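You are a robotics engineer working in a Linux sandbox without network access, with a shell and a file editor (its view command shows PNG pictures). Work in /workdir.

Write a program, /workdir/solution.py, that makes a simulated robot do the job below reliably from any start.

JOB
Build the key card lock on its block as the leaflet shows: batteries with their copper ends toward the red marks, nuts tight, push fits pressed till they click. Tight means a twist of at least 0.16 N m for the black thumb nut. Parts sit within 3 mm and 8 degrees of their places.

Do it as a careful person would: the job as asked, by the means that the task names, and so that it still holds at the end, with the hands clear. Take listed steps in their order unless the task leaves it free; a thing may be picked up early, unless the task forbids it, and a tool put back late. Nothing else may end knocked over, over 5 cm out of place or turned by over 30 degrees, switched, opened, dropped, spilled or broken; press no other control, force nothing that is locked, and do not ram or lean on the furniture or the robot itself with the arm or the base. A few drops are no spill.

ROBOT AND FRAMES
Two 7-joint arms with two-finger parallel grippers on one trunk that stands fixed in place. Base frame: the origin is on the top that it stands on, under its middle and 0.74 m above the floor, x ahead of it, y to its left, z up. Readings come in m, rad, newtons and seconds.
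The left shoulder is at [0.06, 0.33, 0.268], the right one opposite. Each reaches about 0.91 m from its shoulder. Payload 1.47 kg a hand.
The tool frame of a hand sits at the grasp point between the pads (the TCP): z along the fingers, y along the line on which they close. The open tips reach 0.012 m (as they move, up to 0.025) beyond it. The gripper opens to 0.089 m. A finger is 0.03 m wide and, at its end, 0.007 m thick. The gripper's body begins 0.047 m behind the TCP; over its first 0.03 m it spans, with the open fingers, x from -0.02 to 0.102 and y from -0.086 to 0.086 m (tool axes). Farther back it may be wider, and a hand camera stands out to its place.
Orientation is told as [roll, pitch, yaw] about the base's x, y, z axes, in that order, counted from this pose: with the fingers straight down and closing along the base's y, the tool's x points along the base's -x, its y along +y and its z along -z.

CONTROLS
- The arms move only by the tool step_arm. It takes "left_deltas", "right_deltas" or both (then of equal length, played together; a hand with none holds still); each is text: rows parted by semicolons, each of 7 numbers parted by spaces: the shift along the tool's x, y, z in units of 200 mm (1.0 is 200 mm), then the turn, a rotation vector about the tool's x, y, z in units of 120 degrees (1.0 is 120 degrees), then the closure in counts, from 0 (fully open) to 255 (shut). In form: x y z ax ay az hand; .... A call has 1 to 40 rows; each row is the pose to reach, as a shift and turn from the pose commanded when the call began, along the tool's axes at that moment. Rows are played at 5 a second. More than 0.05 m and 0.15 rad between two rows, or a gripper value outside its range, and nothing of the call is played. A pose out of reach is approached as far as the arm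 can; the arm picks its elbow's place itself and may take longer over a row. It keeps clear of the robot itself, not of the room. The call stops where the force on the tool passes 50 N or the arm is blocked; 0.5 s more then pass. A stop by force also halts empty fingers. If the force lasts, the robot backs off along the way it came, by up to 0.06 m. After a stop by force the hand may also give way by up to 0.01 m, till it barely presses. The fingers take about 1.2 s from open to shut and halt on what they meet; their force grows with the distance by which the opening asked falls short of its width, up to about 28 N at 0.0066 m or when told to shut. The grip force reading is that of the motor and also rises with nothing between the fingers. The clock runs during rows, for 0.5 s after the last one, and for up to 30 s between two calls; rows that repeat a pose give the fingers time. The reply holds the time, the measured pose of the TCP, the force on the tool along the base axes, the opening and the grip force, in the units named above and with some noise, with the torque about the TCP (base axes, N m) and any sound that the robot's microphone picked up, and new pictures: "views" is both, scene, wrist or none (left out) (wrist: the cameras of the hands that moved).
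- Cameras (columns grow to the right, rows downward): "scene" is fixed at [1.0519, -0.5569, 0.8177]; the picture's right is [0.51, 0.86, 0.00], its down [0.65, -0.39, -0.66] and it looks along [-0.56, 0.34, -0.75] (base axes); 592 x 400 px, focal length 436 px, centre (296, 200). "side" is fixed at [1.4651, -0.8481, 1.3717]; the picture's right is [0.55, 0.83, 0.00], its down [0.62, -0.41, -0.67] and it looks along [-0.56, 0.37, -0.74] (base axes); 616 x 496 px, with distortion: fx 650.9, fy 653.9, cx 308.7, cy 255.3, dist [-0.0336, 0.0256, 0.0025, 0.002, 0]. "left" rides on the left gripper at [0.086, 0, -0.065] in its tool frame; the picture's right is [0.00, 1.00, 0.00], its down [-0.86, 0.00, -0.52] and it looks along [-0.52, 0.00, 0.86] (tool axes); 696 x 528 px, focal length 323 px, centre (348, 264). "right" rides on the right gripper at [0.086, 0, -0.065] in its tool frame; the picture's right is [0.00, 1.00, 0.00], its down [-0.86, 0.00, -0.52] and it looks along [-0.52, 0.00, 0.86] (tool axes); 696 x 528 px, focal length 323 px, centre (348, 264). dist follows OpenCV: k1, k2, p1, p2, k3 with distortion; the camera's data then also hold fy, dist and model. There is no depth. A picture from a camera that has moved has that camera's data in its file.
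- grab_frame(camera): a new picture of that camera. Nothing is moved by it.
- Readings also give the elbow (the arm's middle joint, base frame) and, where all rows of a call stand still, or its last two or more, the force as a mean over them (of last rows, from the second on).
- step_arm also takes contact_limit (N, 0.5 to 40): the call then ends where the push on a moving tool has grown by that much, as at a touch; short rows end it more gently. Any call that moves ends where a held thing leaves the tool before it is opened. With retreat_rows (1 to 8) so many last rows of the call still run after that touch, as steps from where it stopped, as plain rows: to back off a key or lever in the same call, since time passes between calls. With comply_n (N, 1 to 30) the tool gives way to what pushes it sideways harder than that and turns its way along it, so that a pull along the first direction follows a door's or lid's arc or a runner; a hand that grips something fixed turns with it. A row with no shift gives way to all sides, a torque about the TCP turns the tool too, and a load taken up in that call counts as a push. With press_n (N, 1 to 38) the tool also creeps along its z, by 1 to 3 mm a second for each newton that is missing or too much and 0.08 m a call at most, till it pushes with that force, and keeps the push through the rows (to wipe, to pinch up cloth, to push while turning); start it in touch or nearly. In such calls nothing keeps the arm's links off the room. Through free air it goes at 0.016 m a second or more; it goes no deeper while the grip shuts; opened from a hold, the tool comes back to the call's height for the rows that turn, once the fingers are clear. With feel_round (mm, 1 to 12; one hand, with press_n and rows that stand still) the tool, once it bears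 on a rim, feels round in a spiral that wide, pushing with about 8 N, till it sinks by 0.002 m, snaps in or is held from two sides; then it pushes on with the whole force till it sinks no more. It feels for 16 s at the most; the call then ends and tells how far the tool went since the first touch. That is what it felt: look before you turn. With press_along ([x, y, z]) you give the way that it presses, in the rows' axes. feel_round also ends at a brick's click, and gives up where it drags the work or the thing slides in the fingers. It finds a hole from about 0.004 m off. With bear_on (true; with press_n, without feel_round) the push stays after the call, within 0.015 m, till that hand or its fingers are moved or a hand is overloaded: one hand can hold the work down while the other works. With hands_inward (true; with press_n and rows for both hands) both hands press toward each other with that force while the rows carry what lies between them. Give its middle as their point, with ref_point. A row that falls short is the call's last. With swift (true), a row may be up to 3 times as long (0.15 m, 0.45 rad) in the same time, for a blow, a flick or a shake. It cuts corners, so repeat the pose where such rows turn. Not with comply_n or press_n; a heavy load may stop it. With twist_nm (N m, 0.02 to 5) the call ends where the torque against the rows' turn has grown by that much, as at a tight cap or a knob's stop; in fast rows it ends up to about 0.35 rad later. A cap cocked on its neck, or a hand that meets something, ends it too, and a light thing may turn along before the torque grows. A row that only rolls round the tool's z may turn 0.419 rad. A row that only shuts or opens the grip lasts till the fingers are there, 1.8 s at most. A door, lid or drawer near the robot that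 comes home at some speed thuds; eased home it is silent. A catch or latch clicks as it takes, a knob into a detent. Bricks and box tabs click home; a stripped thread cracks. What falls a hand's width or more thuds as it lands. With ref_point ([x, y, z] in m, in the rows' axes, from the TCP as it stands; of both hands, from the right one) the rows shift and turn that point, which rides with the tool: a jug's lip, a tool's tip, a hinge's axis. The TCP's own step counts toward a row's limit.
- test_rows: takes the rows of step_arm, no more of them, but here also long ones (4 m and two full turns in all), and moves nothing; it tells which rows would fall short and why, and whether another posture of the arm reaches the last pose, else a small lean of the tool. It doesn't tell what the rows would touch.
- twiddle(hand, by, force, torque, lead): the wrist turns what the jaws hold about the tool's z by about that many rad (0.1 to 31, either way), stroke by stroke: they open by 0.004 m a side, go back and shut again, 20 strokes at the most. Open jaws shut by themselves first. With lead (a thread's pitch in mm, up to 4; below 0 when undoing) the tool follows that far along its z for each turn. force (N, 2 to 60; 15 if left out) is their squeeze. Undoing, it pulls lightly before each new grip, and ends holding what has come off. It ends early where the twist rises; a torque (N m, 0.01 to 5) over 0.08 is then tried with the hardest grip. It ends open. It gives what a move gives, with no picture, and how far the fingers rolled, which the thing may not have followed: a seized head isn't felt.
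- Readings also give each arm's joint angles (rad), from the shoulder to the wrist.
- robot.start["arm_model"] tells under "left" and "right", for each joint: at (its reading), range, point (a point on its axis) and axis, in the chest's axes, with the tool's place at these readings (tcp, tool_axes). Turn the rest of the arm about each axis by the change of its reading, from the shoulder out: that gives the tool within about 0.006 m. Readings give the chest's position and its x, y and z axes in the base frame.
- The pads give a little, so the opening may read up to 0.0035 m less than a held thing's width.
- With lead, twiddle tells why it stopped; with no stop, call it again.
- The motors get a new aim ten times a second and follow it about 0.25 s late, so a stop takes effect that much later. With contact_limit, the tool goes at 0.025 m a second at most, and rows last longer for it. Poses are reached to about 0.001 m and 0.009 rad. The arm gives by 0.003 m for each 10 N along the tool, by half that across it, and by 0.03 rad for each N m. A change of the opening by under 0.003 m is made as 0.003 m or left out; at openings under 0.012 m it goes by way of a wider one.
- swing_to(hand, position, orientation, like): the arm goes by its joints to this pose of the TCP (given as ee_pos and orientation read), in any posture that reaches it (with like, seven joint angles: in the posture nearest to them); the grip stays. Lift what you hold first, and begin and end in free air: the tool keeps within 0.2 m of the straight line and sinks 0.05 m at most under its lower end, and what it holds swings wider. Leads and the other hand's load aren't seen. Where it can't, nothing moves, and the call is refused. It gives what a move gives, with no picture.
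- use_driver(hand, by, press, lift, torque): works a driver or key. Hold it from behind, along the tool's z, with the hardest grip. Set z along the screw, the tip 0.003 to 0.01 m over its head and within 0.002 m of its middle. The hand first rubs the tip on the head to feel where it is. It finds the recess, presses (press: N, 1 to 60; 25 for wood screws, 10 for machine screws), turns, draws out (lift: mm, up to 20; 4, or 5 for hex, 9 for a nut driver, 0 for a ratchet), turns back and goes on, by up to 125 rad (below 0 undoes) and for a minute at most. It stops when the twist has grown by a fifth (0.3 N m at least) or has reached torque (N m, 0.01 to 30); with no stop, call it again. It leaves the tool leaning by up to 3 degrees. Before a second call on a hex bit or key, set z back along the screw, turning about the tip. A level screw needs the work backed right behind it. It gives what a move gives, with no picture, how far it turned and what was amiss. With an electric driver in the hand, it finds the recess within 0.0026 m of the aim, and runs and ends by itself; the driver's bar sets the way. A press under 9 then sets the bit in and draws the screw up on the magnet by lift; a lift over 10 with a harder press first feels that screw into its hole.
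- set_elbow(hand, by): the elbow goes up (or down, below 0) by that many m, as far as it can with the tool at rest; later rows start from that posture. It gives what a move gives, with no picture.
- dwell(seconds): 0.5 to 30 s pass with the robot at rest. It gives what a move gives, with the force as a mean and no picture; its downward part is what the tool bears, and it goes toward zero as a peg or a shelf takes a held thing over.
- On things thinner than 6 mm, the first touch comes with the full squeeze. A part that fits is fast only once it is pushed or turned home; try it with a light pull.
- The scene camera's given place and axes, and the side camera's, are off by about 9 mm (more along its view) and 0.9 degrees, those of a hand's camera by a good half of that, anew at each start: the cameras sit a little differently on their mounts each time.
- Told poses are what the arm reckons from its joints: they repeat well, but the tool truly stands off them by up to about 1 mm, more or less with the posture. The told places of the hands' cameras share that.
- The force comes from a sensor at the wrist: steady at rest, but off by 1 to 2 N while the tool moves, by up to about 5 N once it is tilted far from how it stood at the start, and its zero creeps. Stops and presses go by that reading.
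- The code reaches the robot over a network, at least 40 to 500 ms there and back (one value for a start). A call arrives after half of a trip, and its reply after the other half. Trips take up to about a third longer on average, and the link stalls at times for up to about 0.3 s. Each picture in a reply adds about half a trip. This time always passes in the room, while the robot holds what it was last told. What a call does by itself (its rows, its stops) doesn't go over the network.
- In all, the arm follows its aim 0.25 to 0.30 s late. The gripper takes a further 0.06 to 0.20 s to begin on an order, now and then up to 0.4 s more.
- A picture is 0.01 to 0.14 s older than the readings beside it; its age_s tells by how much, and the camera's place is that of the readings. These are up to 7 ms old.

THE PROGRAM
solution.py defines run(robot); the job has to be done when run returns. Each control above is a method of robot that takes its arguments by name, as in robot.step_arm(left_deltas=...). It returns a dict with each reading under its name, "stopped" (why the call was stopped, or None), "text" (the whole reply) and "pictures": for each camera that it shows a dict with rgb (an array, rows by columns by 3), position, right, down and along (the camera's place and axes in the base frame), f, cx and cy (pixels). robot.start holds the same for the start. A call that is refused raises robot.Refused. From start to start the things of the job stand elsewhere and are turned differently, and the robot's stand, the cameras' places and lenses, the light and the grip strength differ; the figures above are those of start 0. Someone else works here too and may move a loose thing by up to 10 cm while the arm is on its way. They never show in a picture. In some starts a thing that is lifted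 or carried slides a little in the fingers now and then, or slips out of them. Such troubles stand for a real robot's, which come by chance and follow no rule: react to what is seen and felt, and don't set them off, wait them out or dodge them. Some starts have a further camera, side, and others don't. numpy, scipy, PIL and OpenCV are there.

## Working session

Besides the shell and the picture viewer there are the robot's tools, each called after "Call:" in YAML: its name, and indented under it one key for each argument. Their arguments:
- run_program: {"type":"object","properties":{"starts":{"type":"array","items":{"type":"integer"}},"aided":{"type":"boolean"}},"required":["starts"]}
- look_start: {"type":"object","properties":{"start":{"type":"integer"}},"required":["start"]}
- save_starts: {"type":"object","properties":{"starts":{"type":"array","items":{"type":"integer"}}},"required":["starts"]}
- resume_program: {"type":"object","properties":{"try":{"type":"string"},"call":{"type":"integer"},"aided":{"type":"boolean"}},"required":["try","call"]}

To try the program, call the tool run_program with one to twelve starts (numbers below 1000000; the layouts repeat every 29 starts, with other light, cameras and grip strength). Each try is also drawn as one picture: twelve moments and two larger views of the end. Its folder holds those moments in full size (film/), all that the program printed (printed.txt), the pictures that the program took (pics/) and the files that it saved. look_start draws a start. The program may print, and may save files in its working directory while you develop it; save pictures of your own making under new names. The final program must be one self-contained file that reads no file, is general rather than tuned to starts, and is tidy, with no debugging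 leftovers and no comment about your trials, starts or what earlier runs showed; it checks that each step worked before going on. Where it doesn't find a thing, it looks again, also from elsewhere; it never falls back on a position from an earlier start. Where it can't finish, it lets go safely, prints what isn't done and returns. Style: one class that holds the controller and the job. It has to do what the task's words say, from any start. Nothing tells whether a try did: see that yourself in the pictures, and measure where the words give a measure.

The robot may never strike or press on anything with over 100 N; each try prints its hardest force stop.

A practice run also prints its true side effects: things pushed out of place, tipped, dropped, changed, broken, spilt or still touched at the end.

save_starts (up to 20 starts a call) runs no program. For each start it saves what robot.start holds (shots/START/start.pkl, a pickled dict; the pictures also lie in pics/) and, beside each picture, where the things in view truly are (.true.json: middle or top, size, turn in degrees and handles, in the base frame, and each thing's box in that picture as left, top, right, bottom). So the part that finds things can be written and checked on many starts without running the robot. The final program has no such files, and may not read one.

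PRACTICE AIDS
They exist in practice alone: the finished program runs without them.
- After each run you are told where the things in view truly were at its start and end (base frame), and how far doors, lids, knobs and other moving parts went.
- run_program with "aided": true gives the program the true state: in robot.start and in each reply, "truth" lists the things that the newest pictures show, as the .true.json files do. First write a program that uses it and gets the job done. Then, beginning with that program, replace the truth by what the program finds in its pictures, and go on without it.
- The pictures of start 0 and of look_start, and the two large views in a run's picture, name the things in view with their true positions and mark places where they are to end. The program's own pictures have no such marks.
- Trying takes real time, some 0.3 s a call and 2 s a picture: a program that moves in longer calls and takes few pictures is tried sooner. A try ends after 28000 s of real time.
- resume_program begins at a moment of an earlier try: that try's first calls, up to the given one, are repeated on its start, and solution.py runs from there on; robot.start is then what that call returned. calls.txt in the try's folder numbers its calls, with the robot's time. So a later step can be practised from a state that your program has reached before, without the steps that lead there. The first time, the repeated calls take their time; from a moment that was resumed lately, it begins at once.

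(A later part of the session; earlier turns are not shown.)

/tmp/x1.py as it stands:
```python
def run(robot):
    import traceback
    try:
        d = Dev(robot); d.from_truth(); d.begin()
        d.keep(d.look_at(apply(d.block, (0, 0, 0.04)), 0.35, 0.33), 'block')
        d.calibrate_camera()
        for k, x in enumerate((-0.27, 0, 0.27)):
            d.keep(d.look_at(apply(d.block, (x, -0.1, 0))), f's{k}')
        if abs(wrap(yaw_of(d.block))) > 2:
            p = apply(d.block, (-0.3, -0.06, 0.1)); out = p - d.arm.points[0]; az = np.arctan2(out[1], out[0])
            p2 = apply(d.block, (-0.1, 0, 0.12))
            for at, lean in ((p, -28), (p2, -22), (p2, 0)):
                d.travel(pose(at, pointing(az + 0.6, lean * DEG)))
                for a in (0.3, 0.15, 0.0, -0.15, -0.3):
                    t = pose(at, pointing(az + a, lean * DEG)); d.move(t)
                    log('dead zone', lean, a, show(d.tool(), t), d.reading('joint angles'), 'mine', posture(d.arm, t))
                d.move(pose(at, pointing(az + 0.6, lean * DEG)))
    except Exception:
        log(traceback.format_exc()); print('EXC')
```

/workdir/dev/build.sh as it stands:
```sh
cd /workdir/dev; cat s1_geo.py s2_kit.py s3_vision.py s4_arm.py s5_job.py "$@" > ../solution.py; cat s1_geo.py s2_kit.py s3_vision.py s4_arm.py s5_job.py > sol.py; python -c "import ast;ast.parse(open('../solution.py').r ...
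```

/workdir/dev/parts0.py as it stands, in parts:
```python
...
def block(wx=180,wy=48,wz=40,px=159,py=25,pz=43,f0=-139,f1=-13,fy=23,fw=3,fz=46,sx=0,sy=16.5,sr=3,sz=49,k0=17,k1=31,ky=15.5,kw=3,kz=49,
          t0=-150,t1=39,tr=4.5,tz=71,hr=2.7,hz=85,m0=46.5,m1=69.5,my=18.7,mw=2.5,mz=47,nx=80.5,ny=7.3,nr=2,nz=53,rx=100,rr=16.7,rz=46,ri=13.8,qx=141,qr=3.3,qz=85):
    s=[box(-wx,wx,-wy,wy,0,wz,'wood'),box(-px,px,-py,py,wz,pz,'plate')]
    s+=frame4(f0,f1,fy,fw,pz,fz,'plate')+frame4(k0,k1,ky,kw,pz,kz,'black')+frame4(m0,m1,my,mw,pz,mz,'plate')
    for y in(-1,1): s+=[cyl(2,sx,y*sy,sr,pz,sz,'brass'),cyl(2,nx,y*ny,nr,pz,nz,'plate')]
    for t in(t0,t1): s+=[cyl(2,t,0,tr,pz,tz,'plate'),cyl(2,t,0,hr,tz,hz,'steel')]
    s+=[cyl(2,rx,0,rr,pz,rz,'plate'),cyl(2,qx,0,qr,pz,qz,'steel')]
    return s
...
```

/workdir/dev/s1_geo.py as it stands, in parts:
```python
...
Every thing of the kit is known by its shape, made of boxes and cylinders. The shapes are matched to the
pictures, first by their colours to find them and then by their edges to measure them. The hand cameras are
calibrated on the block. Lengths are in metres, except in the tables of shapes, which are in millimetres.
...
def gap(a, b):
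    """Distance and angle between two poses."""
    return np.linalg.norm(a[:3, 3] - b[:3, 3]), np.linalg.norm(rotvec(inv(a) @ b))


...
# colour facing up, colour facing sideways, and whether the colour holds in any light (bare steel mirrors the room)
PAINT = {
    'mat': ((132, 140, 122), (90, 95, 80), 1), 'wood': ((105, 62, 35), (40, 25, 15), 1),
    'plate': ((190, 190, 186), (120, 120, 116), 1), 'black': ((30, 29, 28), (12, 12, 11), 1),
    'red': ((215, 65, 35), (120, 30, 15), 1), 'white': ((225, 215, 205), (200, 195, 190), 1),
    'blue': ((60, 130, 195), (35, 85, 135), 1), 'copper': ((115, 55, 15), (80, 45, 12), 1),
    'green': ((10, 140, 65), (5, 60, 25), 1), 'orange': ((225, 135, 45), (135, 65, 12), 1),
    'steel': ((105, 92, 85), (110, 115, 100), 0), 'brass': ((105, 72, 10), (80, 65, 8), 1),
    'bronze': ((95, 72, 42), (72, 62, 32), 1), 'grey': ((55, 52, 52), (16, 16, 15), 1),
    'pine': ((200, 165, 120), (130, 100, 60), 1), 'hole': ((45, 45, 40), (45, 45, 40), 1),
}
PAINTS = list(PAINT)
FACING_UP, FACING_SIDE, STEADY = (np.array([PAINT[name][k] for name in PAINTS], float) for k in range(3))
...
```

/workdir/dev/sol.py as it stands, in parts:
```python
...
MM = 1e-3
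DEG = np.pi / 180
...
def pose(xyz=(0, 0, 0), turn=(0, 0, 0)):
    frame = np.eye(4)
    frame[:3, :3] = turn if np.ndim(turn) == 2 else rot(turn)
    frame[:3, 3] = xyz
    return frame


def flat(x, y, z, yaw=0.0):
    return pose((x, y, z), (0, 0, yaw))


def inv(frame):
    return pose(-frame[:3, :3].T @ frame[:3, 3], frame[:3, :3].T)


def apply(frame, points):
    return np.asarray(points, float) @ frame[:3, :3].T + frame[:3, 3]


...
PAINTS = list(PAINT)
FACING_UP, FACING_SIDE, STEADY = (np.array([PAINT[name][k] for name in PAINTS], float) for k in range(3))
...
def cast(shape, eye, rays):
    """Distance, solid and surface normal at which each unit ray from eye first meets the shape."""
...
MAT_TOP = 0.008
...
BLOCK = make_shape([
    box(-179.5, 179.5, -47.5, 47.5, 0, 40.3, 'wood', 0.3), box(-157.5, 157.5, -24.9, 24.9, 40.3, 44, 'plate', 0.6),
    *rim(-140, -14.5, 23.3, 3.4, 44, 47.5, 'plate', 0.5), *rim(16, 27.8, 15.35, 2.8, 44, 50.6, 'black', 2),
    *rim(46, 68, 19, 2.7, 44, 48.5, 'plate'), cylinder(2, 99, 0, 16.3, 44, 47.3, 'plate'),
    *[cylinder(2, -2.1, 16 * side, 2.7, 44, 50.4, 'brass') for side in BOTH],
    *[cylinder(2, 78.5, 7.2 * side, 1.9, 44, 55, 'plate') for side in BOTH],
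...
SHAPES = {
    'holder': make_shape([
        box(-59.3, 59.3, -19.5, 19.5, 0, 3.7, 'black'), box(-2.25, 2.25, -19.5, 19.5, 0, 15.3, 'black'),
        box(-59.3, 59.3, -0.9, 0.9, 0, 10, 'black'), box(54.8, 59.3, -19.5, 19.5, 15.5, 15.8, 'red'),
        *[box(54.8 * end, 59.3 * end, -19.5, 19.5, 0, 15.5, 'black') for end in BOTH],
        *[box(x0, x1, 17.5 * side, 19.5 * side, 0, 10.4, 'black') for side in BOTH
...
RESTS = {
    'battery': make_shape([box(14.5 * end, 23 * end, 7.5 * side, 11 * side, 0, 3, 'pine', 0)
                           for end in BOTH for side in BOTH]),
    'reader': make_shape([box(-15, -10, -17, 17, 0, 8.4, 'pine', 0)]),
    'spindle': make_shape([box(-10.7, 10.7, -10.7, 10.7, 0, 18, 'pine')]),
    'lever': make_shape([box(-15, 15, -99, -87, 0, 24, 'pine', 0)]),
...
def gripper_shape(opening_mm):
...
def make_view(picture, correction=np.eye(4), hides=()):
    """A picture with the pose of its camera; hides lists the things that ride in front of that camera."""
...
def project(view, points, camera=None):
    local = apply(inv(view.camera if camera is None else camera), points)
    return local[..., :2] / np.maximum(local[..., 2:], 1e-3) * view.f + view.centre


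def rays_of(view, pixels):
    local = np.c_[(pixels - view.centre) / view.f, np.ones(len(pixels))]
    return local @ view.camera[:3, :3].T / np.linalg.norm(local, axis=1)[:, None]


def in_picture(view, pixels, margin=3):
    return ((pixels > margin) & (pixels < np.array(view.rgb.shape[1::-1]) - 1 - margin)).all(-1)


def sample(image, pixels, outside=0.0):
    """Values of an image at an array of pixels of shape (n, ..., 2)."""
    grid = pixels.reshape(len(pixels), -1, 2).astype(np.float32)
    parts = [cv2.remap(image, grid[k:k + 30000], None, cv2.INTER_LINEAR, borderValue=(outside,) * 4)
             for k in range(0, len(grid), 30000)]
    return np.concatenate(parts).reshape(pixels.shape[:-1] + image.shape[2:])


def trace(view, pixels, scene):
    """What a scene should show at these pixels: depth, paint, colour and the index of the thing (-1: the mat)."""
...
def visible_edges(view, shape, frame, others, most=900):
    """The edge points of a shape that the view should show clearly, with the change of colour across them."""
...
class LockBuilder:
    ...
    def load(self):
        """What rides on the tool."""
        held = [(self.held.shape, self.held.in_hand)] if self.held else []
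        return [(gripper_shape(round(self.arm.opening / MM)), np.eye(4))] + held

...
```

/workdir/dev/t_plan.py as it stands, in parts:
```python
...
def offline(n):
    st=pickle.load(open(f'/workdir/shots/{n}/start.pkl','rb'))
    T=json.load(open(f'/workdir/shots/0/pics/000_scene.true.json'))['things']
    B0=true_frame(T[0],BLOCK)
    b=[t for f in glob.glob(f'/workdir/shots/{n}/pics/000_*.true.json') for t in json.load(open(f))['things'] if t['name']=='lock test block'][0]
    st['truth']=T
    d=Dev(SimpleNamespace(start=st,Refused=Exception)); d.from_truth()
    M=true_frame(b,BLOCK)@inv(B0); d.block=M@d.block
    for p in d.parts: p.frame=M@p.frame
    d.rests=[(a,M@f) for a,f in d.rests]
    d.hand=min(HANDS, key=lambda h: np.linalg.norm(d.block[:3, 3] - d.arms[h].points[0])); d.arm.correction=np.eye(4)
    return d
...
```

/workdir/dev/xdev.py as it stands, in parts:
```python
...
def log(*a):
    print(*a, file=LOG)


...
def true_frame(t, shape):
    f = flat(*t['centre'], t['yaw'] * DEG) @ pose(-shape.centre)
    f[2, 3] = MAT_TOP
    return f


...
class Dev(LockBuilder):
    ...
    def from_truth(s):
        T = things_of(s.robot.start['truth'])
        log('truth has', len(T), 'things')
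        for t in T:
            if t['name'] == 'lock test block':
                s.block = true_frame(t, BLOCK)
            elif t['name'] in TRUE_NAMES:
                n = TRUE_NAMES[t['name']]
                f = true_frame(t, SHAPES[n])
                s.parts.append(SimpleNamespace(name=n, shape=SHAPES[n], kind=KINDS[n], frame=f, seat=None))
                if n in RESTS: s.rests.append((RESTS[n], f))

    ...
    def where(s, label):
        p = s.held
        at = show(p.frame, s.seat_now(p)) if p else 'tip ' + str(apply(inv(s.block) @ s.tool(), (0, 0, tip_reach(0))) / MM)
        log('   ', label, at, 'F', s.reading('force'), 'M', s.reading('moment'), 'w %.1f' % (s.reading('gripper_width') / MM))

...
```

```bash
cd /workdir/runs
grep -A0 -h "left_joint angles" 018_start22/log.txt | head -22 | cut -c1-100; grep VIEW 018_start*/dev.txt | sed 's/.*start//; s/dev.txt:VIEW//' | cut -c1-150 | awk '{print}' | grep -v s1
```

```text
left_joint angles: [-1.271, -0.374, 0.829, 1.834, 0.272, 1.566, 2.663]
--
left_joint angles: [-1.211, -0.328, 0.016, 1.939, 0.005, 1.531, 0.375]
--
left_joint angles: [-1.211, -0.328, 0.017, 1.937, 0.005, 1.531, 0.377]
--
left_joint angles: [-1.211, -0.328, 0.017, 1.937, 0.005, 1.531, 0.377]
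--
left_joint angles: [0.162, 0.459, 0.855, 1.276, -0.543, 1.84, 2.513]
--
left_joint angles: [-0.686, 1.077, 1.585, 2.005, -1.107, 1.401, -1.316]
--
left_joint angles: [-0.723, 1.136, 1.593, 2.051, -1.171, 1.396, -1.595]
--
left_joint angles: [-0.719, 0.911, 1.485, 2.073, -1.005, 1.213, -0.103]
--
left_joint angles: [-0.667, 0.641, 1.332, 2.105, -0.757, 1.014, 1.318]
--
left_joint angles: [-0.48, 0.38, 1.072, 2.14, -0.45, 0.86, 2.683]
--
left_joint angles: [-0.038, 0.848, 0.888, 1.147, -0.972, 1.323, 1.353]
--
10/ block right (535.80 -177.80 327.30 | 116.60 -116.07 20.33) [-0.28  0.28  0.88  1.51 -0.5   1.66  2.19]
10/ s0 right (289.80 -363.10 218.20 | -81.12 -140.49 -14.35) [-2.2   1.27  2.19  2.56 -0.55  1.64 -1.6 ]
10/ s2 right (746.50 -391.30 217.70 | -166.39 -44.61 -29.29) [-0.85  0.88  1.11  1.35 -0.67  1.04 -0.32]
13/ block right (551.40 -139.60 328.40 | 116.38 -116.32 20.81) [-0.09  0.41  0.82  1.34 -0.57  1.74  2.25]
13/ s0 right (313.80 -353.60 217.70 | -81.01 -140.61 -14.29) [-2.08  1.25  2.14  2.51 -0.59  1.61 -1.54]
13/ s2 right (773.00 -324.80 217.30 | -166.61 -44.55 -29.11) [-0.66  0.93  1.07  1.22 -0.72  1.08 -0.22]
17/ block right (545.20 -48.50 328.20 | 116.03 -116.28 20.70) [ 0.27  0.61  0.68  1.01 -0.61  1.89  2.36]
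17/ s0 right (312.70 -278.60 217.90 | -81.34 -140.45 -14.60) [-1.89  1.28  2.16  2.57 -0.59  1.52 -1.3 ]
17/ s2 right (770.80 -211.80 217.40 | -166.39 -44.63 -29.10) [-0.48  0.94  1.07  1.2  -0.78  1.07 -0.03]
2/ block right (573.10 -161.90 330.30 | 116.16 -116.41 20.49) [-0.08  0.44  0.76  1.28 -0.58  1.74  2.2 ]
2/ s0 right (327.90 -354.50 217.60 | -80.76 -140.67 -14.29) [-2.05  1.2   2.11  2.48 -0.58  1.58 -1.57]
2/ s2 right (786.20 -368.50 217.60 | -166.83 -44.28 -29.50) [-0.66  0.99  1.08  1.1  -0.73  1.13 -0.3 ]
20/ block right (484.40 -143.00 329.20 | 116.66 -115.98 20.57) [-0.38  0.17  1.04  1.64 -0.42  1.65  2.25]
20/ s0 right (614.30 -520.10 217.70 | -116.48 -116.26 -20.42) [-1.21  0.94  1.29  1.33 -0.55  1.5  -1.59]
20/ s2 right (557.00 16.50 217.20 | -116.20 -116.58 -20.77) [-0.46  0.74  1.27  1.69 -0.51  1.   -0.7 ]
22/ block left (473.00 22.90 329.30 | -116.42 -116.39 -20.52) [ 0.16  0.46  0.85  1.28 -0.54  1.84  2.51]
22/ s0 left (709.50 76.30 217.20 | -166.67 -44.48 -29.04) [-0.04  0.85  0.89  1.15 -0.97  1.32  1.35]
22/ s2 left (240.30 192.00 217.20 | -116.21 -116.78 -20.77) [-1.69  0.72  2.67  2.59 -0.45  1.55  2.8 ]
24/ block right (575.20 -137.90 328.60 | 116.24 -116.09 20.45) [ 0.01  0.5   0.73  1.2  -0.6   1.78  2.22]
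24/ s0 right (337.70 -351.90 217.70 | -81.13 -140.15 -14.67) [-2.01  1.19  2.09  2.45 -0.59  1.57 -1.55]
24/ s2 right (797.00 -324.70 216.90 | -166.39 -44.61 -29.29) [-0.55  1.01  1.05  1.03 -0.74  1.15 -0.26]
26/ block right (613.00 -180.20 329.00 | 116.49 -115.93 20.73) [ 0.    0.55  0.65  1.1  -0.62  1.77  2.11]
26/ s0 right (363.20 -359.00 217.30 | -80.89 -140.51 -14.04) [-1.96  1.11  2.03  2.37 -0.58  1.54 -1.6 ]
26/ s2 right (811.20 -370.20 218.00 | 177.08 -0.19 31.22) [-0.49  0.96  0.88  1.   -0.78  1.1   0.25]
5/ block right (534.90 -168.10 327.60 | 116.34 -116.07 20.41) [-0.24  0.29  0.87  1.49 -0.51  1.67  2.21]
5/ s0 right (289.70 -358.40 217.80 | -80.64 -140.79 -14.23) [-2.18  1.28  2.19  2.57 -0.55  1.64 -1.58]
5/ s2 right (747.60 -377.00 216.90 | -166.69 -44.94 -29.32) [-0.83  0.87  1.11  1.36 -0.68  1.03 -0.29]
9/ block left (525.20 98.20 327.00 | -116.68 -115.83 -20.41) [-0.02  0.42  0.85  1.33 -0.56  1.77  2.34]
9/ s0 left (531.50 -152.30 217.90 | -166.55 -44.42 -29.75) [ 0.47  0.87  0.85  1.06 -0.96  1.51  1.75]
9/ s2 left (618.20 381.00 217.30 | -166.81 -44.63 -29.15) [-1.08  0.24  1.09  2.02 -0.55  0.76  0.84]
```

```bash
cd /workdir && python - <<'E'
import cv2,numpy as np
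rows=[]
for n in (2,10,22):
    rows.append(np.hstack([cv2.imread(f'runs/018_start{n}/k_{k}.png') for k in ('s0','s1','s2')]))
cv2.imwrite('/tmp/m.png',cv2.resize(np.vstack(rows),None,fx=0.9,fy=0.9,interpolation=cv2.INTER_AREA))
E
```

```text
(no output)
```

View /tmp/m.png

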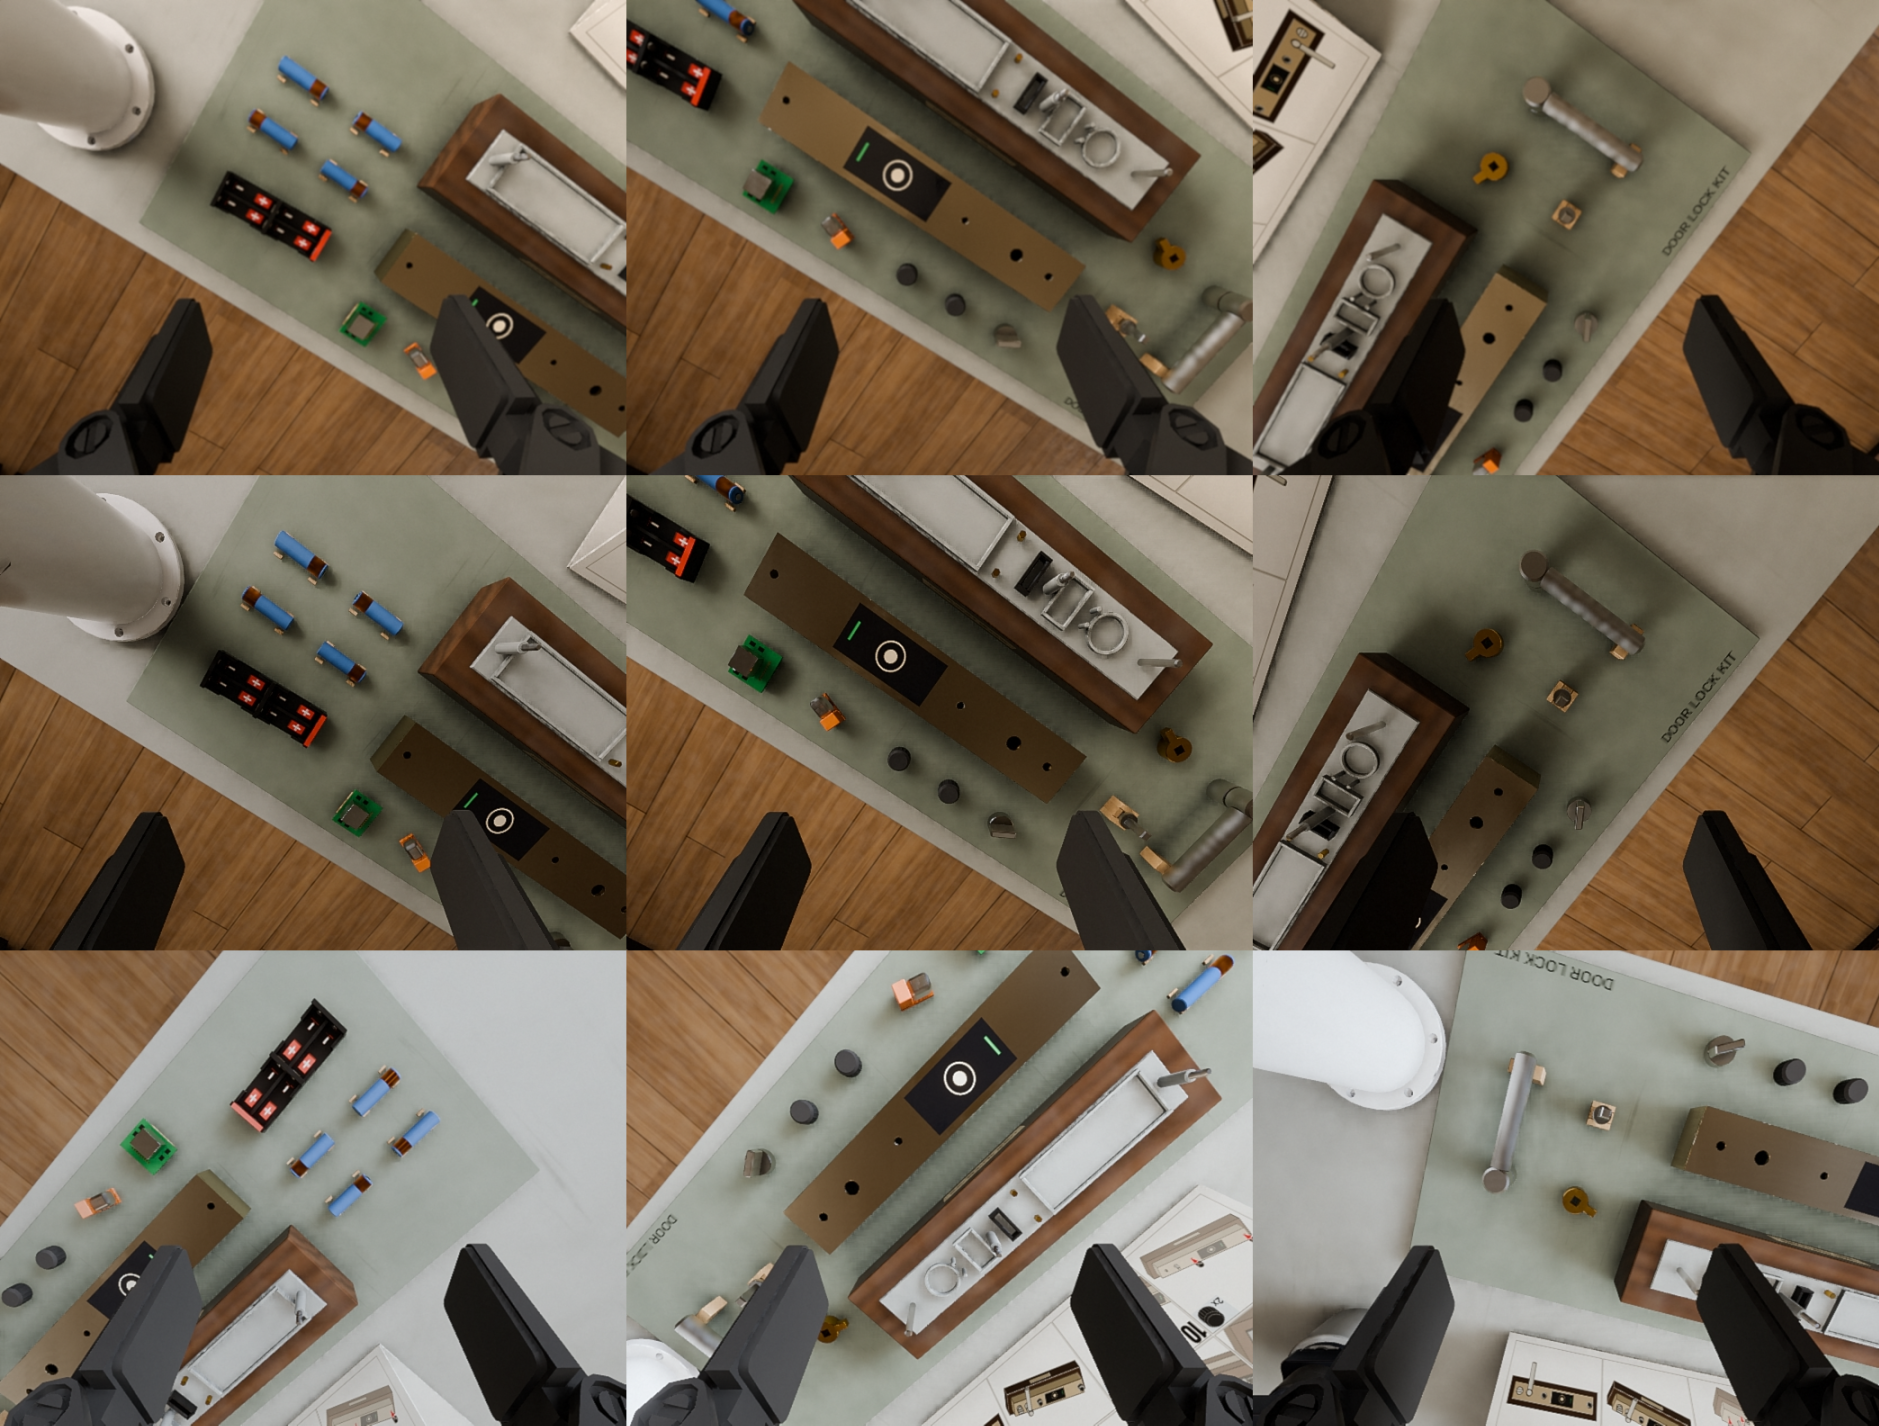

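```bash
cd /workdir/dev && cat > data.py <<'E'
import sys,os,json,glob,pickle,time
os.chdir('/tmp')
exec(open('/workdir/dev/sol.py').read()+open('/workdir/dev/xdev.py').read())
LOG=sys.stdout
fit=plain_fit
def records(run):
    f=open(run+'/fits.pkl','rb'); R=[]
    while True:
        try: R.append(pickle.load(f))
        except EOFError: return R
def view_from(png,r):
    return SimpleNamespace(rgb=cv2.imread(png)[:,:,::-1].astype(np.float32),f=r['f'],centre=r['centre'],told=r['told'],camera=r['camera'],hides=[(gripper_shape(round(r['width']/MM)),r['tool'])])
# kit layout in the block frame as measured on start 0
KIT=[('holder',-285.5,-154.8,4),('battery',-245.3,-28.8,180),('battery',-245.8,-83.4,0),('battery',-330.5,-28,0),('battery',-330.7,-83.2,180),('reader',-139.5,-200.2,0),('motor',-60.3,-200.4,70),
 ('follower',244.6,-30.4,-20),('spindle',244.5,-115.5,0),('cover',-0.5,-117,0),('nut',24.6,-199.8,0),('nut',86.6,-200.1,0),('turn',154.5,-200.1,30),('lever',320.3,-35.5,0)]
def kit(block): return [(n,block@flat(x*MM,y*MM,0,a*DEG)) for n,x,y,a in KIT]
def survey(n,run='018'):
    out=[]
    for k in ('s0','s1','s2'):
        r=pickle.load(open(f'/workdir/runs/{run}_start{n}/k_{k}.pkl','rb')); out.append(view_from(f'/workdir/runs/{run}_start{n}/k_{k}.png',r))
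    return out,r['block']
STARTS=[2,5,9,10,13,17,20,22,24,26]
def draw(view,scene,im=None,col=(0,255,255),z=1):
    im=cv2.resize(np.clip(view.rgb,0,255).astype(np.uint8),None,fx=z,fy=z,interpolation=cv2.INTER_CUBIC) if im is None else im
    for k,(s,f) in enumerate(scene):
        e=visible_edges(view,s,f,scene[:k]+scene[k+1:])
        for p in e.pixel:
            x,y=np.round((p+.5)*z-.5).astype(int); im[y,x]=col
    return im
E
cat > /tmp/t2.py <<'E'
exec(open('/workdir/dev/data.py').read())
def feat(rgb):
    l=np.log(rgb+20); return np.stack([l.mean(-1),l[...,0]-l[...,1],l[...,2]-l[...,1]],-1)
acc={}
for n in STARTS:
    views,B=survey(n)
    scene=[(BLOCK,B)]+[(SHAPES[a],f) for a,f in kit(B)]+[(RESTS[a],f) for a,f in kit(B) if a in RESTS]
    for v in views:
        px=np.stack(np.meshgrid(np.arange(696),np.arange(528)),-1).reshape(-1,2)
        depth,paint,col,own=trace(v,px,scene+v.hides)
        r=rays_of(v,px); eye=v.camera[:3,3]; P=apply(inv(B),eye+r*((MAT_TOP-eye[2])/r[:,2])[:,None])
        mat=(own<0)&(abs(P[:,0])<.39)&(abs(P[:,1]+.075)<.155)
        side=np.linalg.norm(col-FACING_UP[paint],axis=1)>np.linalg.norm(col-FACING_SIDE[paint],axis=1)
        lab=np.where(own>=len(scene),-1,np.where(own<0,np.where(mat,0,-1),paint*2+side)).reshape(528,696).astype(np.float32)
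        k=np.ones((5,5)); ok=cv2.erode(lab,k)==cv2.dilate(lab,k)
        F=feat(cv2.GaussianBlur(v.rgb,(0,0),1)); ref=np.median(F[ok&(lab==0)],0)
        if v is views[1]: print(n,'mat',np.median(v.rgb[ok&(lab==0)],0),ref)
        near=cv2.dilate((lab>0).astype(np.uint8),np.ones((21,21)))>0
        for l in np.unique(lab[ok]):
            if l>=0:
                x=F[ok&(lab==l)&near]-ref; acc.setdefault(int(l),[]).append(x[np.random.randint(len(x),size=min(300,len(x)*3))])
for l in sorted(acc):
    x=np.vstack(acc[l]); q=np.percentile(x,[50,5,95],axis=0)
    print(f'{PAINTS[l//2]:7s}{"side" if l%2 else "up  "}',len(x),*['%5.2f [%5.2f %5.2f] '%tuple(q[:,c]) for c in range(3)])
pickle.dump(acc,open('/tmp/acc.pkl','wb'))
E
sh build.sh; python /tmp/t2.py
```

```text
2 mat [99. 96. 75.] [ 4.7   0.02 -0.19]
5 mat [94. 90. 71.] [ 4.65  0.03 -0.19]
9 mat [155. 155. 135.] [ 5.12  0.   -0.12]
10 mat [92. 90. 71.] [ 4.64  0.01 -0.19]
13 mat [ 97. 102.  87.] [ 4.75 -0.05 -0.13]
17 mat [109. 106.  84.] [ 4.78  0.02 -0.18]
20 mat [144. 139. 118.] [ 5.03  0.03 -0.14]
22 mat [155. 161. 150.] [ 5.17 -0.03 -0.06]
24 mat [80. 76. 61.] [ 4.52  0.04 -0.16]
26 mat [116. 117. 102.] [ 4.88 -0.01 -0.12]
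mat    up   9000 -0.14 [-0.70  0.18]   0.00 [-0.01  0.04]  -0.01 [-0.06  0.03] 
wood   up   9000 -0.59 [-0.83 -0.34]   0.34 [ 0.27  0.39]  -0.19 [-0.31 -0.07] 
wood   side 9000 -0.97 [-1.43 -0.40]   0.14 [ 0.06  0.33]  -0.09 [-0.24  0.01] 
plate  up   9000  0.25 [-0.10  0.53]   0.02 [ 0.00  0.05]   0.09 [ 0.04  0.14] 
plate  side 8025 -0.18 [-0.84  0.43]   0.03 [-0.00  0.07]   0.07 [ 0.02  0.12] 
black  up   9000 -1.28 [-1.74 -0.29]   0.09 [ 0.04  0.19]   0.11 [-0.03  0.18] 
black  side 3999 -1.58 [-1.95 -1.06]   0.04 [-0.03  0.23]   0.10 [-0.00  0.19] 
red    up   1401 -0.20 [-0.42 -0.04]   0.99 [ 0.57  1.20]  -0.34 [-0.80 -0.03] 
white  up   3165  0.47 [ 0.34  0.74]   0.05 [ 0.02  0.09]   0.06 [ 0.01  0.11] 
blue   up   5685  0.03 [-0.24  0.26]  -0.40 [-0.64 -0.18]   0.45 [ 0.28  0.53] 
blue   side 960 -1.18 [-1.35 -0.78]  -0.33 [-0.49 -0.05]   0.42 [ 0.06  0.52] 
copper up   5700 -0.95 [-1.40 -0.57]   0.60 [ 0.44  0.68]  -0.70 [-1.06 -0.08] 
green  up   5553 -0.89 [-1.17 -0.56]  -1.08 [-1.57 -0.20]  -0.51 [-0.60 -0.41] 
orange up   4107  0.13 [-0.09  0.24]   0.49 [ 0.23  0.59]  -0.46 [-1.20 -0.05] 
orange side 1746 -0.99 [-1.24 -0.67]   0.60 [ 0.41  0.64]  -0.53 [-0.89 -0.17] 
steel  up   8715 -0.29 [-0.71  0.26]   0.12 [ 0.02  0.18]  -0.02 [-0.14  0.12] 
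steel  side 7395 -0.20 [-0.66  0.21]   0.04 [-0.00  0.11]   0.00 [-0.10  0.10] 
brass  up   5724 -0.84 [-1.26 -0.43]   0.38 [ 0.33  0.43]  -1.04 [-1.33 -0.47] 
brass  side 2397 -1.09 [-1.39 -0.65]   0.25 [ 0.13  0.28]  -0.47 [-1.03 -0.08] 
bronze up   9000 -0.57 [-1.15 -0.07]   0.23 [ 0.15  0.28]  -0.24 [-0.36 -0.08] 
bronze side 6000 -0.70 [-1.14 -0.42]   0.10 [ 0.07  0.13]  -0.22 [-0.27 -0.16] 
grey   up   6600 -0.69 [-0.84 -0.54]   0.06 [ 0.05  0.08]   0.09 [ 0.04  0.12] 
grey   side 2817 -1.35 [-1.88 -0.61]   0.02 [-0.01  0.06]   0.06 [-0.06  0.15] 
pine   up   2934 -0.01 [-0.62  0.31]   0.19 [ 0.04  0.27]  -0.16 [-0.26 -0.03] 
pine   side 2427  0.01 [-0.63  0.29]   0.21 [ 0.02  0.28]  -0.18 [-0.30 -0.03] 
hole   up   861 -1.48 [-2.05 -0.93]   0.18 [ 0.02  0.38]  -0.04 [-0.60  0.14] 
```

```bash
cd /workdir/dev && python - <<'E'
import pickle,numpy as np
acc=pickle.load(open('/tmp/acc.pkl','rb'))
P=['mat','wood','plate','black','red','white','blue','copper','green','orange','steel','brass','bronze','grey','pine','hole']
A=np.array([[1/3,1,0],[1/3,-1,-1],[1/3,0,1]])
ref=np.log(np.array([132,140,122.])+20)@A
for l in sorted(acc):
    x=np.median(np.vstack(acc[l]),0); print(P[l//2],l%2,np.round(np.exp((x+ref)@np.linalg.inv(A))-20))
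E
cat > s3b_find.py <<'E'
# ---------------------------------------------------------------- finding things by their colours

def tint(rgb):
    """Brightness, redness and blueness, on scales on which a change of the light only adds to them."""
    return (np.log(rgb + 20) @ np.array([[1 / 3, 1, 0], [1 / 3, -1, -1], [1 / 3, 0, 1]])).astype(np.float32)


def paint_maps(view):
    """How likely each pixel is to show each paint. The light is judged by the mat, the greenest of the pale areas."""
    areas = tint(cv2.medianBlur(view.rgb.astype(np.uint8), 15)[::4, ::4].reshape(-1, 3).astype(float))
    areas = areas[(np.abs(areas - (4.8, 0, -0.15)) < (0.8, 0.2, 0.25)).all(1)]
    if len(areas) < 100:
        return np.zeros((len(PAINTS), *view.rgb.shape[:2]), np.float32)
    mat = np.median(areas[np.argsort(areas @ (0, 2, 1))[:len(areas) // 15]], axis=0)
    for _ in range(2):
        mat = np.median(areas[np.argsort(np.linalg.norm((areas - mat)[:, 1:], axis=1))[:len(areas) // 5]], axis=0)
    seen = tint(cv2.GaussianBlur(view.rgb, (0, 0), 0.7)) - mat

    def density(colour):
        wanted = tint(colour) - tint(FACING_UP[0])
        sigma = (0.3, 0.015, 0.025) + np.abs(wanted) * (0, 0.25, 0.35) + 0.15 * np.abs(wanted[1:]).sum() * np.r_[0, 1, 1]
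        cost = np.square(seen - wanted) @ (1 / sigma ** 2).astype(np.float32)
        return np.float32(0.5 / sigma.prod()) / np.square(np.square(1 + cost / 5))

    densities = np.array([density(up) + density(side) for up, side in zip(FACING_UP, FACING_SIDE)])
    return densities / (densities + densities[0] + 4)


def likeness(view, shape, frame, shifts):
    """How well the shape's paints show within its outline and not around it, at frame moved by each of the shifts."""
    eye, pad = apply(inv(frame), view.camera[:3, 3]), np.array([1, 1, 0]) * (0.004 + 0.06 * shape.radius)
    points = np.random.default_rng(0).uniform(shape.low - pad, shape.high + pad, (260, 3))
    rays = (points - eye) / np.linalg.norm(points - eye, axis=1)[:, None]
    depth, which, _ = cast(shape, eye, rays)
    hit = np.isfinite(depth)
    points[hit] = eye + rays[hit] * depth[hit, None]
    paint = shape.paint[which[hit]][(rays @ rays[hit].T).argmax(1)]
    weight = np.bincount(paint[hit], minlength=len(PAINTS))[paint] ** -0.5
    weight = np.where(hit, weight / weight[hit].sum(), -1 / max(1, (~hit).sum()))
    pixels = np.rint(project(view, apply(frame, points)[:, None] + shifts)).astype(int)
    inside = in_picture(view, pixels, 0)
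    pixels[~inside] = 0
    return weight @ (view.paints[paint[:, None], pixels[..., 1], pixels[..., 0]] * inside)


def search(view, shape, turns, places, count):
    """The most likely poses of a shape, well apart, in one of these turns with its middle over one of these places."""
    found, tiles = [], np.unique(np.floor(places[:, :2] / max(0.12, shape.radius * 2)), axis=0, return_inverse=True)[1]
    for tile in range(tiles.max() + 1 if len(places) else 0):
        spots = places[tiles.ravel() == tile]
        middle = spots.mean(0)
        frames = [pose(middle - apply(turn, shape.centre) * (1, 1, 0)) @ turn for turn in turns]
        scores = np.array([likeness(view, shape, frame, spots - middle) for frame in frames])
        found += [(score, spot, pose(spot - middle) @ frames[turn])
                  for score, spot, turn in zip(scores.max(0), spots, scores.argmax(0)) if score > 0.1]
    best = []
    for score, spot, frame in sorted(found, key=lambda entry: -entry[0]):
        if len(best) < count and all(np.linalg.norm(spot - other) > 0.5 * shape.radius for _, other, _ in best):
            best.append((score, spot, frame))
    return best


E
cat > build.sh <<'E'
cd /workdir/dev; F="s1_geo.py s2_kit.py s3_vision.py s3b_find.py s4_arm.py s5_job.py"; cat $F "$@" > ../solution.py; cat $F > sol.py; python -c "import ast;ast.parse(open('../solution.py').read())"
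E
sh build.sh xdev.py /tmp/x1.py
```

```text
mat 0 [112. 119. 102.]
wood 0 [93. 65. 42.]
wood 1 [45. 40. 29.]
plate 0 [173. 179. 173.]
plate 1 [107. 110. 103.]
black 0 [23. 22. 21.]
black 1 [11. 11. 11.]
red 0 [249.  85.  46.]
white 0 [226. 227. 212.]
blue 0 [ 83. 141. 205.]
blue 1 [13. 28. 45.]
copper 0 [91. 44.  8.]
green 0 [16. 92. 40.]
orange 0 [260. 161.  81.]
orange 1 [81. 38. 10.]
steel 0 [104.  96.  81.]
steel 1 [107. 109.  95.]
brass 0 [99. 66.  7.]
brass 1 [51. 38. 12.]
bronze 0 [89. 71. 43.]
bronze 1 [67. 63. 39.]
grey 0 [57. 57. 54.]
grey 1 [19. 20. 18.]
pine 0 [160. 137.  98.]
pine 1 [168. 140.  99.]
hole 0 [20. 15.  9.]
```

```bash
cd /workdir/dev && python - <<'E'
s=open('s2_kit.py').read()
s=open('s1_geo.py').read()
a=s.index("PAINT = {"); b=s.index("PAINTS = list")
s=s[:a]+'''PAINT = {
    'mat': ((132, 140, 122), (90, 96, 83), 1), 'wood': ((95, 65, 42), (45, 36, 25), 1),
    'plate': ((180, 185, 180), (110, 113, 106), 1), 'black': ((28, 27, 26), (11, 11, 11), 1),
    'red': ((235, 80, 45), (120, 35, 15), 1), 'white': ((226, 225, 212), (200, 198, 188), 1),
    'blue': ((75, 138, 202), (30, 70, 115), 1), 'copper': ((100, 48, 10), (70, 38, 12), 1),
    'green': ((14, 110, 50), (5, 60, 25), 1), 'orange': ((240, 150, 70), (110, 52, 11), 1),
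    'steel': ((105, 95, 84), (110, 112, 100), 0), 'brass': ((102, 69, 8), (62, 48, 11), 1),
    'bronze': ((92, 72, 43), (69, 63, 37), 1), 'grey': ((56, 55, 53), (18, 19, 17), 1),
    'pine': ((180, 152, 110), (140, 115, 78), 1), 'hole': ((32, 28, 22), (32, 28, 22), 1),
}
'''+s[b:]
open('s1_geo.py','w').write(s)
E
sh build.sh; cat > /tmp/t3.py <<'E'
exec(open('/workdir/dev/data.py').read())
for n in range(29):
    if n==15: continue
    st=pickle.load(open(f'/workdir/shots/{n}/start.pkl','rb'))
    b=[t for f in glob.glob(f'/workdir/shots/{n}/pics/000_*.true.json') for t in json.load(open(f))['things'] if t['name']=='lock test block'][0]
    B=true_frame(b,BLOCK); out=f'{n:2d}'
    for cam in ('scene','side'):
        t=time.time(); v=make_view(st['pictures'][cam]); v.paints=paint_maps(v)
        g=np.stack(np.meshgrid(np.arange(0,1,.012),np.arange(-.9,.9,.012),[MAT_TOP]),-1).reshape(-1,3)
        px=project(v,g+(0,0,.044)); P=cv2.blur(v.paints[PAINTS.index('plate')],(5,5)); W=cv2.blur(v.paints[PAINTS.index('wood')],(41,41))
        g=g[(sample(P,px)>.15)&(sample(W,px)>.05)]
        r=search(v,BLOCK,[flat(0,0,0,a) for a in np.arange(0,360,5)*DEG],g,2)
        out+=f' | {cam} {len(g)} {time.time()-t:.1f}s '+' '.join('%.2f'%x[0] for x in r)+' off %.0f mm %.0f deg'%(gap(r[0][2],B)[0]/MM,gap(r[0][2],B)[1]/DEG)
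    print(out)
E
python /tmp/t3.py
```

```text
 0 | scene 4782 7.5s 0.67 0.51 off 11 mm 2 deg | side 4863 7.5s 0.73 0.54 off 5 mm 177 deg
 1 | scene 4059 6.0s 0.74 0.59 off 12 mm 179 deg | side 1920 3.2s 0.61 0.49 off 2 mm 179 deg
 2 | scene 4435 6.6s 0.69 0.51 off 12 mm 1 deg | side 4960 7.2s 0.63 0.53 off 6 mm 1 deg
 3 | scene 3178 5.1s 0.81 0.52 off 9 mm 0 deg | side 4111 5.8s 0.47 0.47 off 14 mm 0 deg
 4 | scene 3648 5.0s 0.65 0.55 off 21 mm 2 deg | side 5099 6.5s 0.56 0.48 off 24 mm 2 deg
 5 | scene 6421 7.8s 0.68 0.52 off 15 mm 0 deg | side 1988 2.9s 0.64 0.52 off 3 mm 0 deg
 6 | scene 3140 4.3s 0.78 0.60 off 19 mm 1 deg | side 4703 6.2s 0.65 0.52 off 5 mm 176 deg
 7 | scene 5028 6.6s 0.64 0.55 off 4 mm 2 deg | side 4284 5.6s 0.56 0.53 off 4 mm 3 deg
 8 | scene 3941 5.0s 0.67 0.55 off 39 mm 2 deg | side 5374 6.6s 0.53 0.43 off 7 mm 2 deg
 9 | scene 4173 5.4s 0.72 0.58 off 24 mm 179 deg | side 3532 4.9s 0.73 0.53 off 3 mm 1 deg
10 | scene 5937 7.6s 0.70 0.50 off 17 mm 1 deg | side 4755 6.3s 0.81 0.60 off 4 mm 1 deg
11 | scene 4210 5.5s 0.78 0.54 off 8 mm 1 deg | side 4310 5.5s 0.64 0.54 off 9 mm 4 deg
12 | scene 5702 7.0s 0.73 0.49 off 27 mm 1 deg | side 4393 5.6s 0.68 0.56 off 10 mm 1 deg
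13 | scene 4067 5.3s 0.83 0.62 off 7 mm 1 deg | side 6062 7.9s 0.59 0.50 off 13 mm 1 deg
14 | scene 3663 5.1s 0.70 0.54 off 28 mm 1 deg | side 4001 5.5s 0.64 0.53 off 8 mm 179 deg
16 | scene 6352 8.1s 0.77 0.57 off 23 mm 1 deg | side 5115 6.9s 0.63 0.60 off 939 mm 111 deg
17 | scene 3731 4.9s 0.66 0.54 off 14 mm 179 deg | side 2428 3.6s 0.68 0.62 off 56 mm 179 deg
18 | scene 3803 5.3s 0.67 0.52 off 20 mm 2 deg | side 4381 6.3s 0.67 0.51 off 5 mm 2 deg
19 | scene 4189 5.8s 0.68 0.55 off 33 mm 2 deg | side 5599 8.0s 0.60 0.52 off 19 mm 2 deg
20 | scene 5729 8.5s 0.44 0.44 off 445 mm 136 deg | side 2736 5.2s 0.81 0.55 off 6 mm 1 deg
21 | scene 4139 6.8s 0.82 0.54 off 15 mm 0 deg | side 5843 9.1s 0.64 0.52 off 13 mm 0 deg
22 | scene 3169 5.1s 0.67 0.48 off 13 mm 1 deg | side 5998 9.1s 0.56 0.46 off 13 mm 1 deg
23 | scene 3982 6.2s 0.59 0.52 off 13 mm 3 deg | side 5272 8.2s 0.46 0.46 off 13 mm 3 deg
24 | scene 3448 5.4s 0.70 0.60 off 6 mm 4 deg | side 5445 8.2s 0.64 0.61 off 18 mm 179 deg
25 | scene 3955 6.6s 0.70 0.58 off 9 mm 1 deg | side 4182 6.6s 0.70 0.54 off 15 mm 1 deg
26 | scene 4238 6.7s 0.71 0.53 off 10 mm 178 deg | side 5875 9.0s 0.57 0.49 off 36 mm 3 deg
27 | scene 4484 6.9s 0.72 0.58 off 37 mm 0 deg | side 2019 3.5s 0.70 0.54 off 10 mm 0 deg
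28 | scene 4189 6.8s 0.71 0.55 off 28 mm 0 deg | side 5267 8.4s 0.50 0.44 off 771 mm 40 deg
```

```bash
cd /workdir/dev && cat > /tmp/t4.py <<'E'
exec(open('/workdir/dev/data.py').read())
ims=[]
for n,cam in ((20,'scene'),(28,'side'),(23,'scene')):
    st=pickle.load(open(f'/workdir/shots/{n}/start.pkl','rb'))
    v=make_view(st['pictures'][cam]); P=paint_maps(v)
    a=np.stack([P[PAINTS.index(k)] for k in ('wood','mat','plate')],-1)*(255,510,255)
    ims.append(np.vstack([cv2.resize(x,(592,400)) for x in (v.rgb,a.astype(np.float32))]))
cv2.imwrite('/tmp/m.png',np.hstack(ims)[:,:,::-1])
E
python /tmp/t4.py
```

```text
[ WARN:0@0.663] global loadsave.cpp:1063 imwrite_ Unsupported depth image for selected encoder is fallbacked to CV_8U.
```

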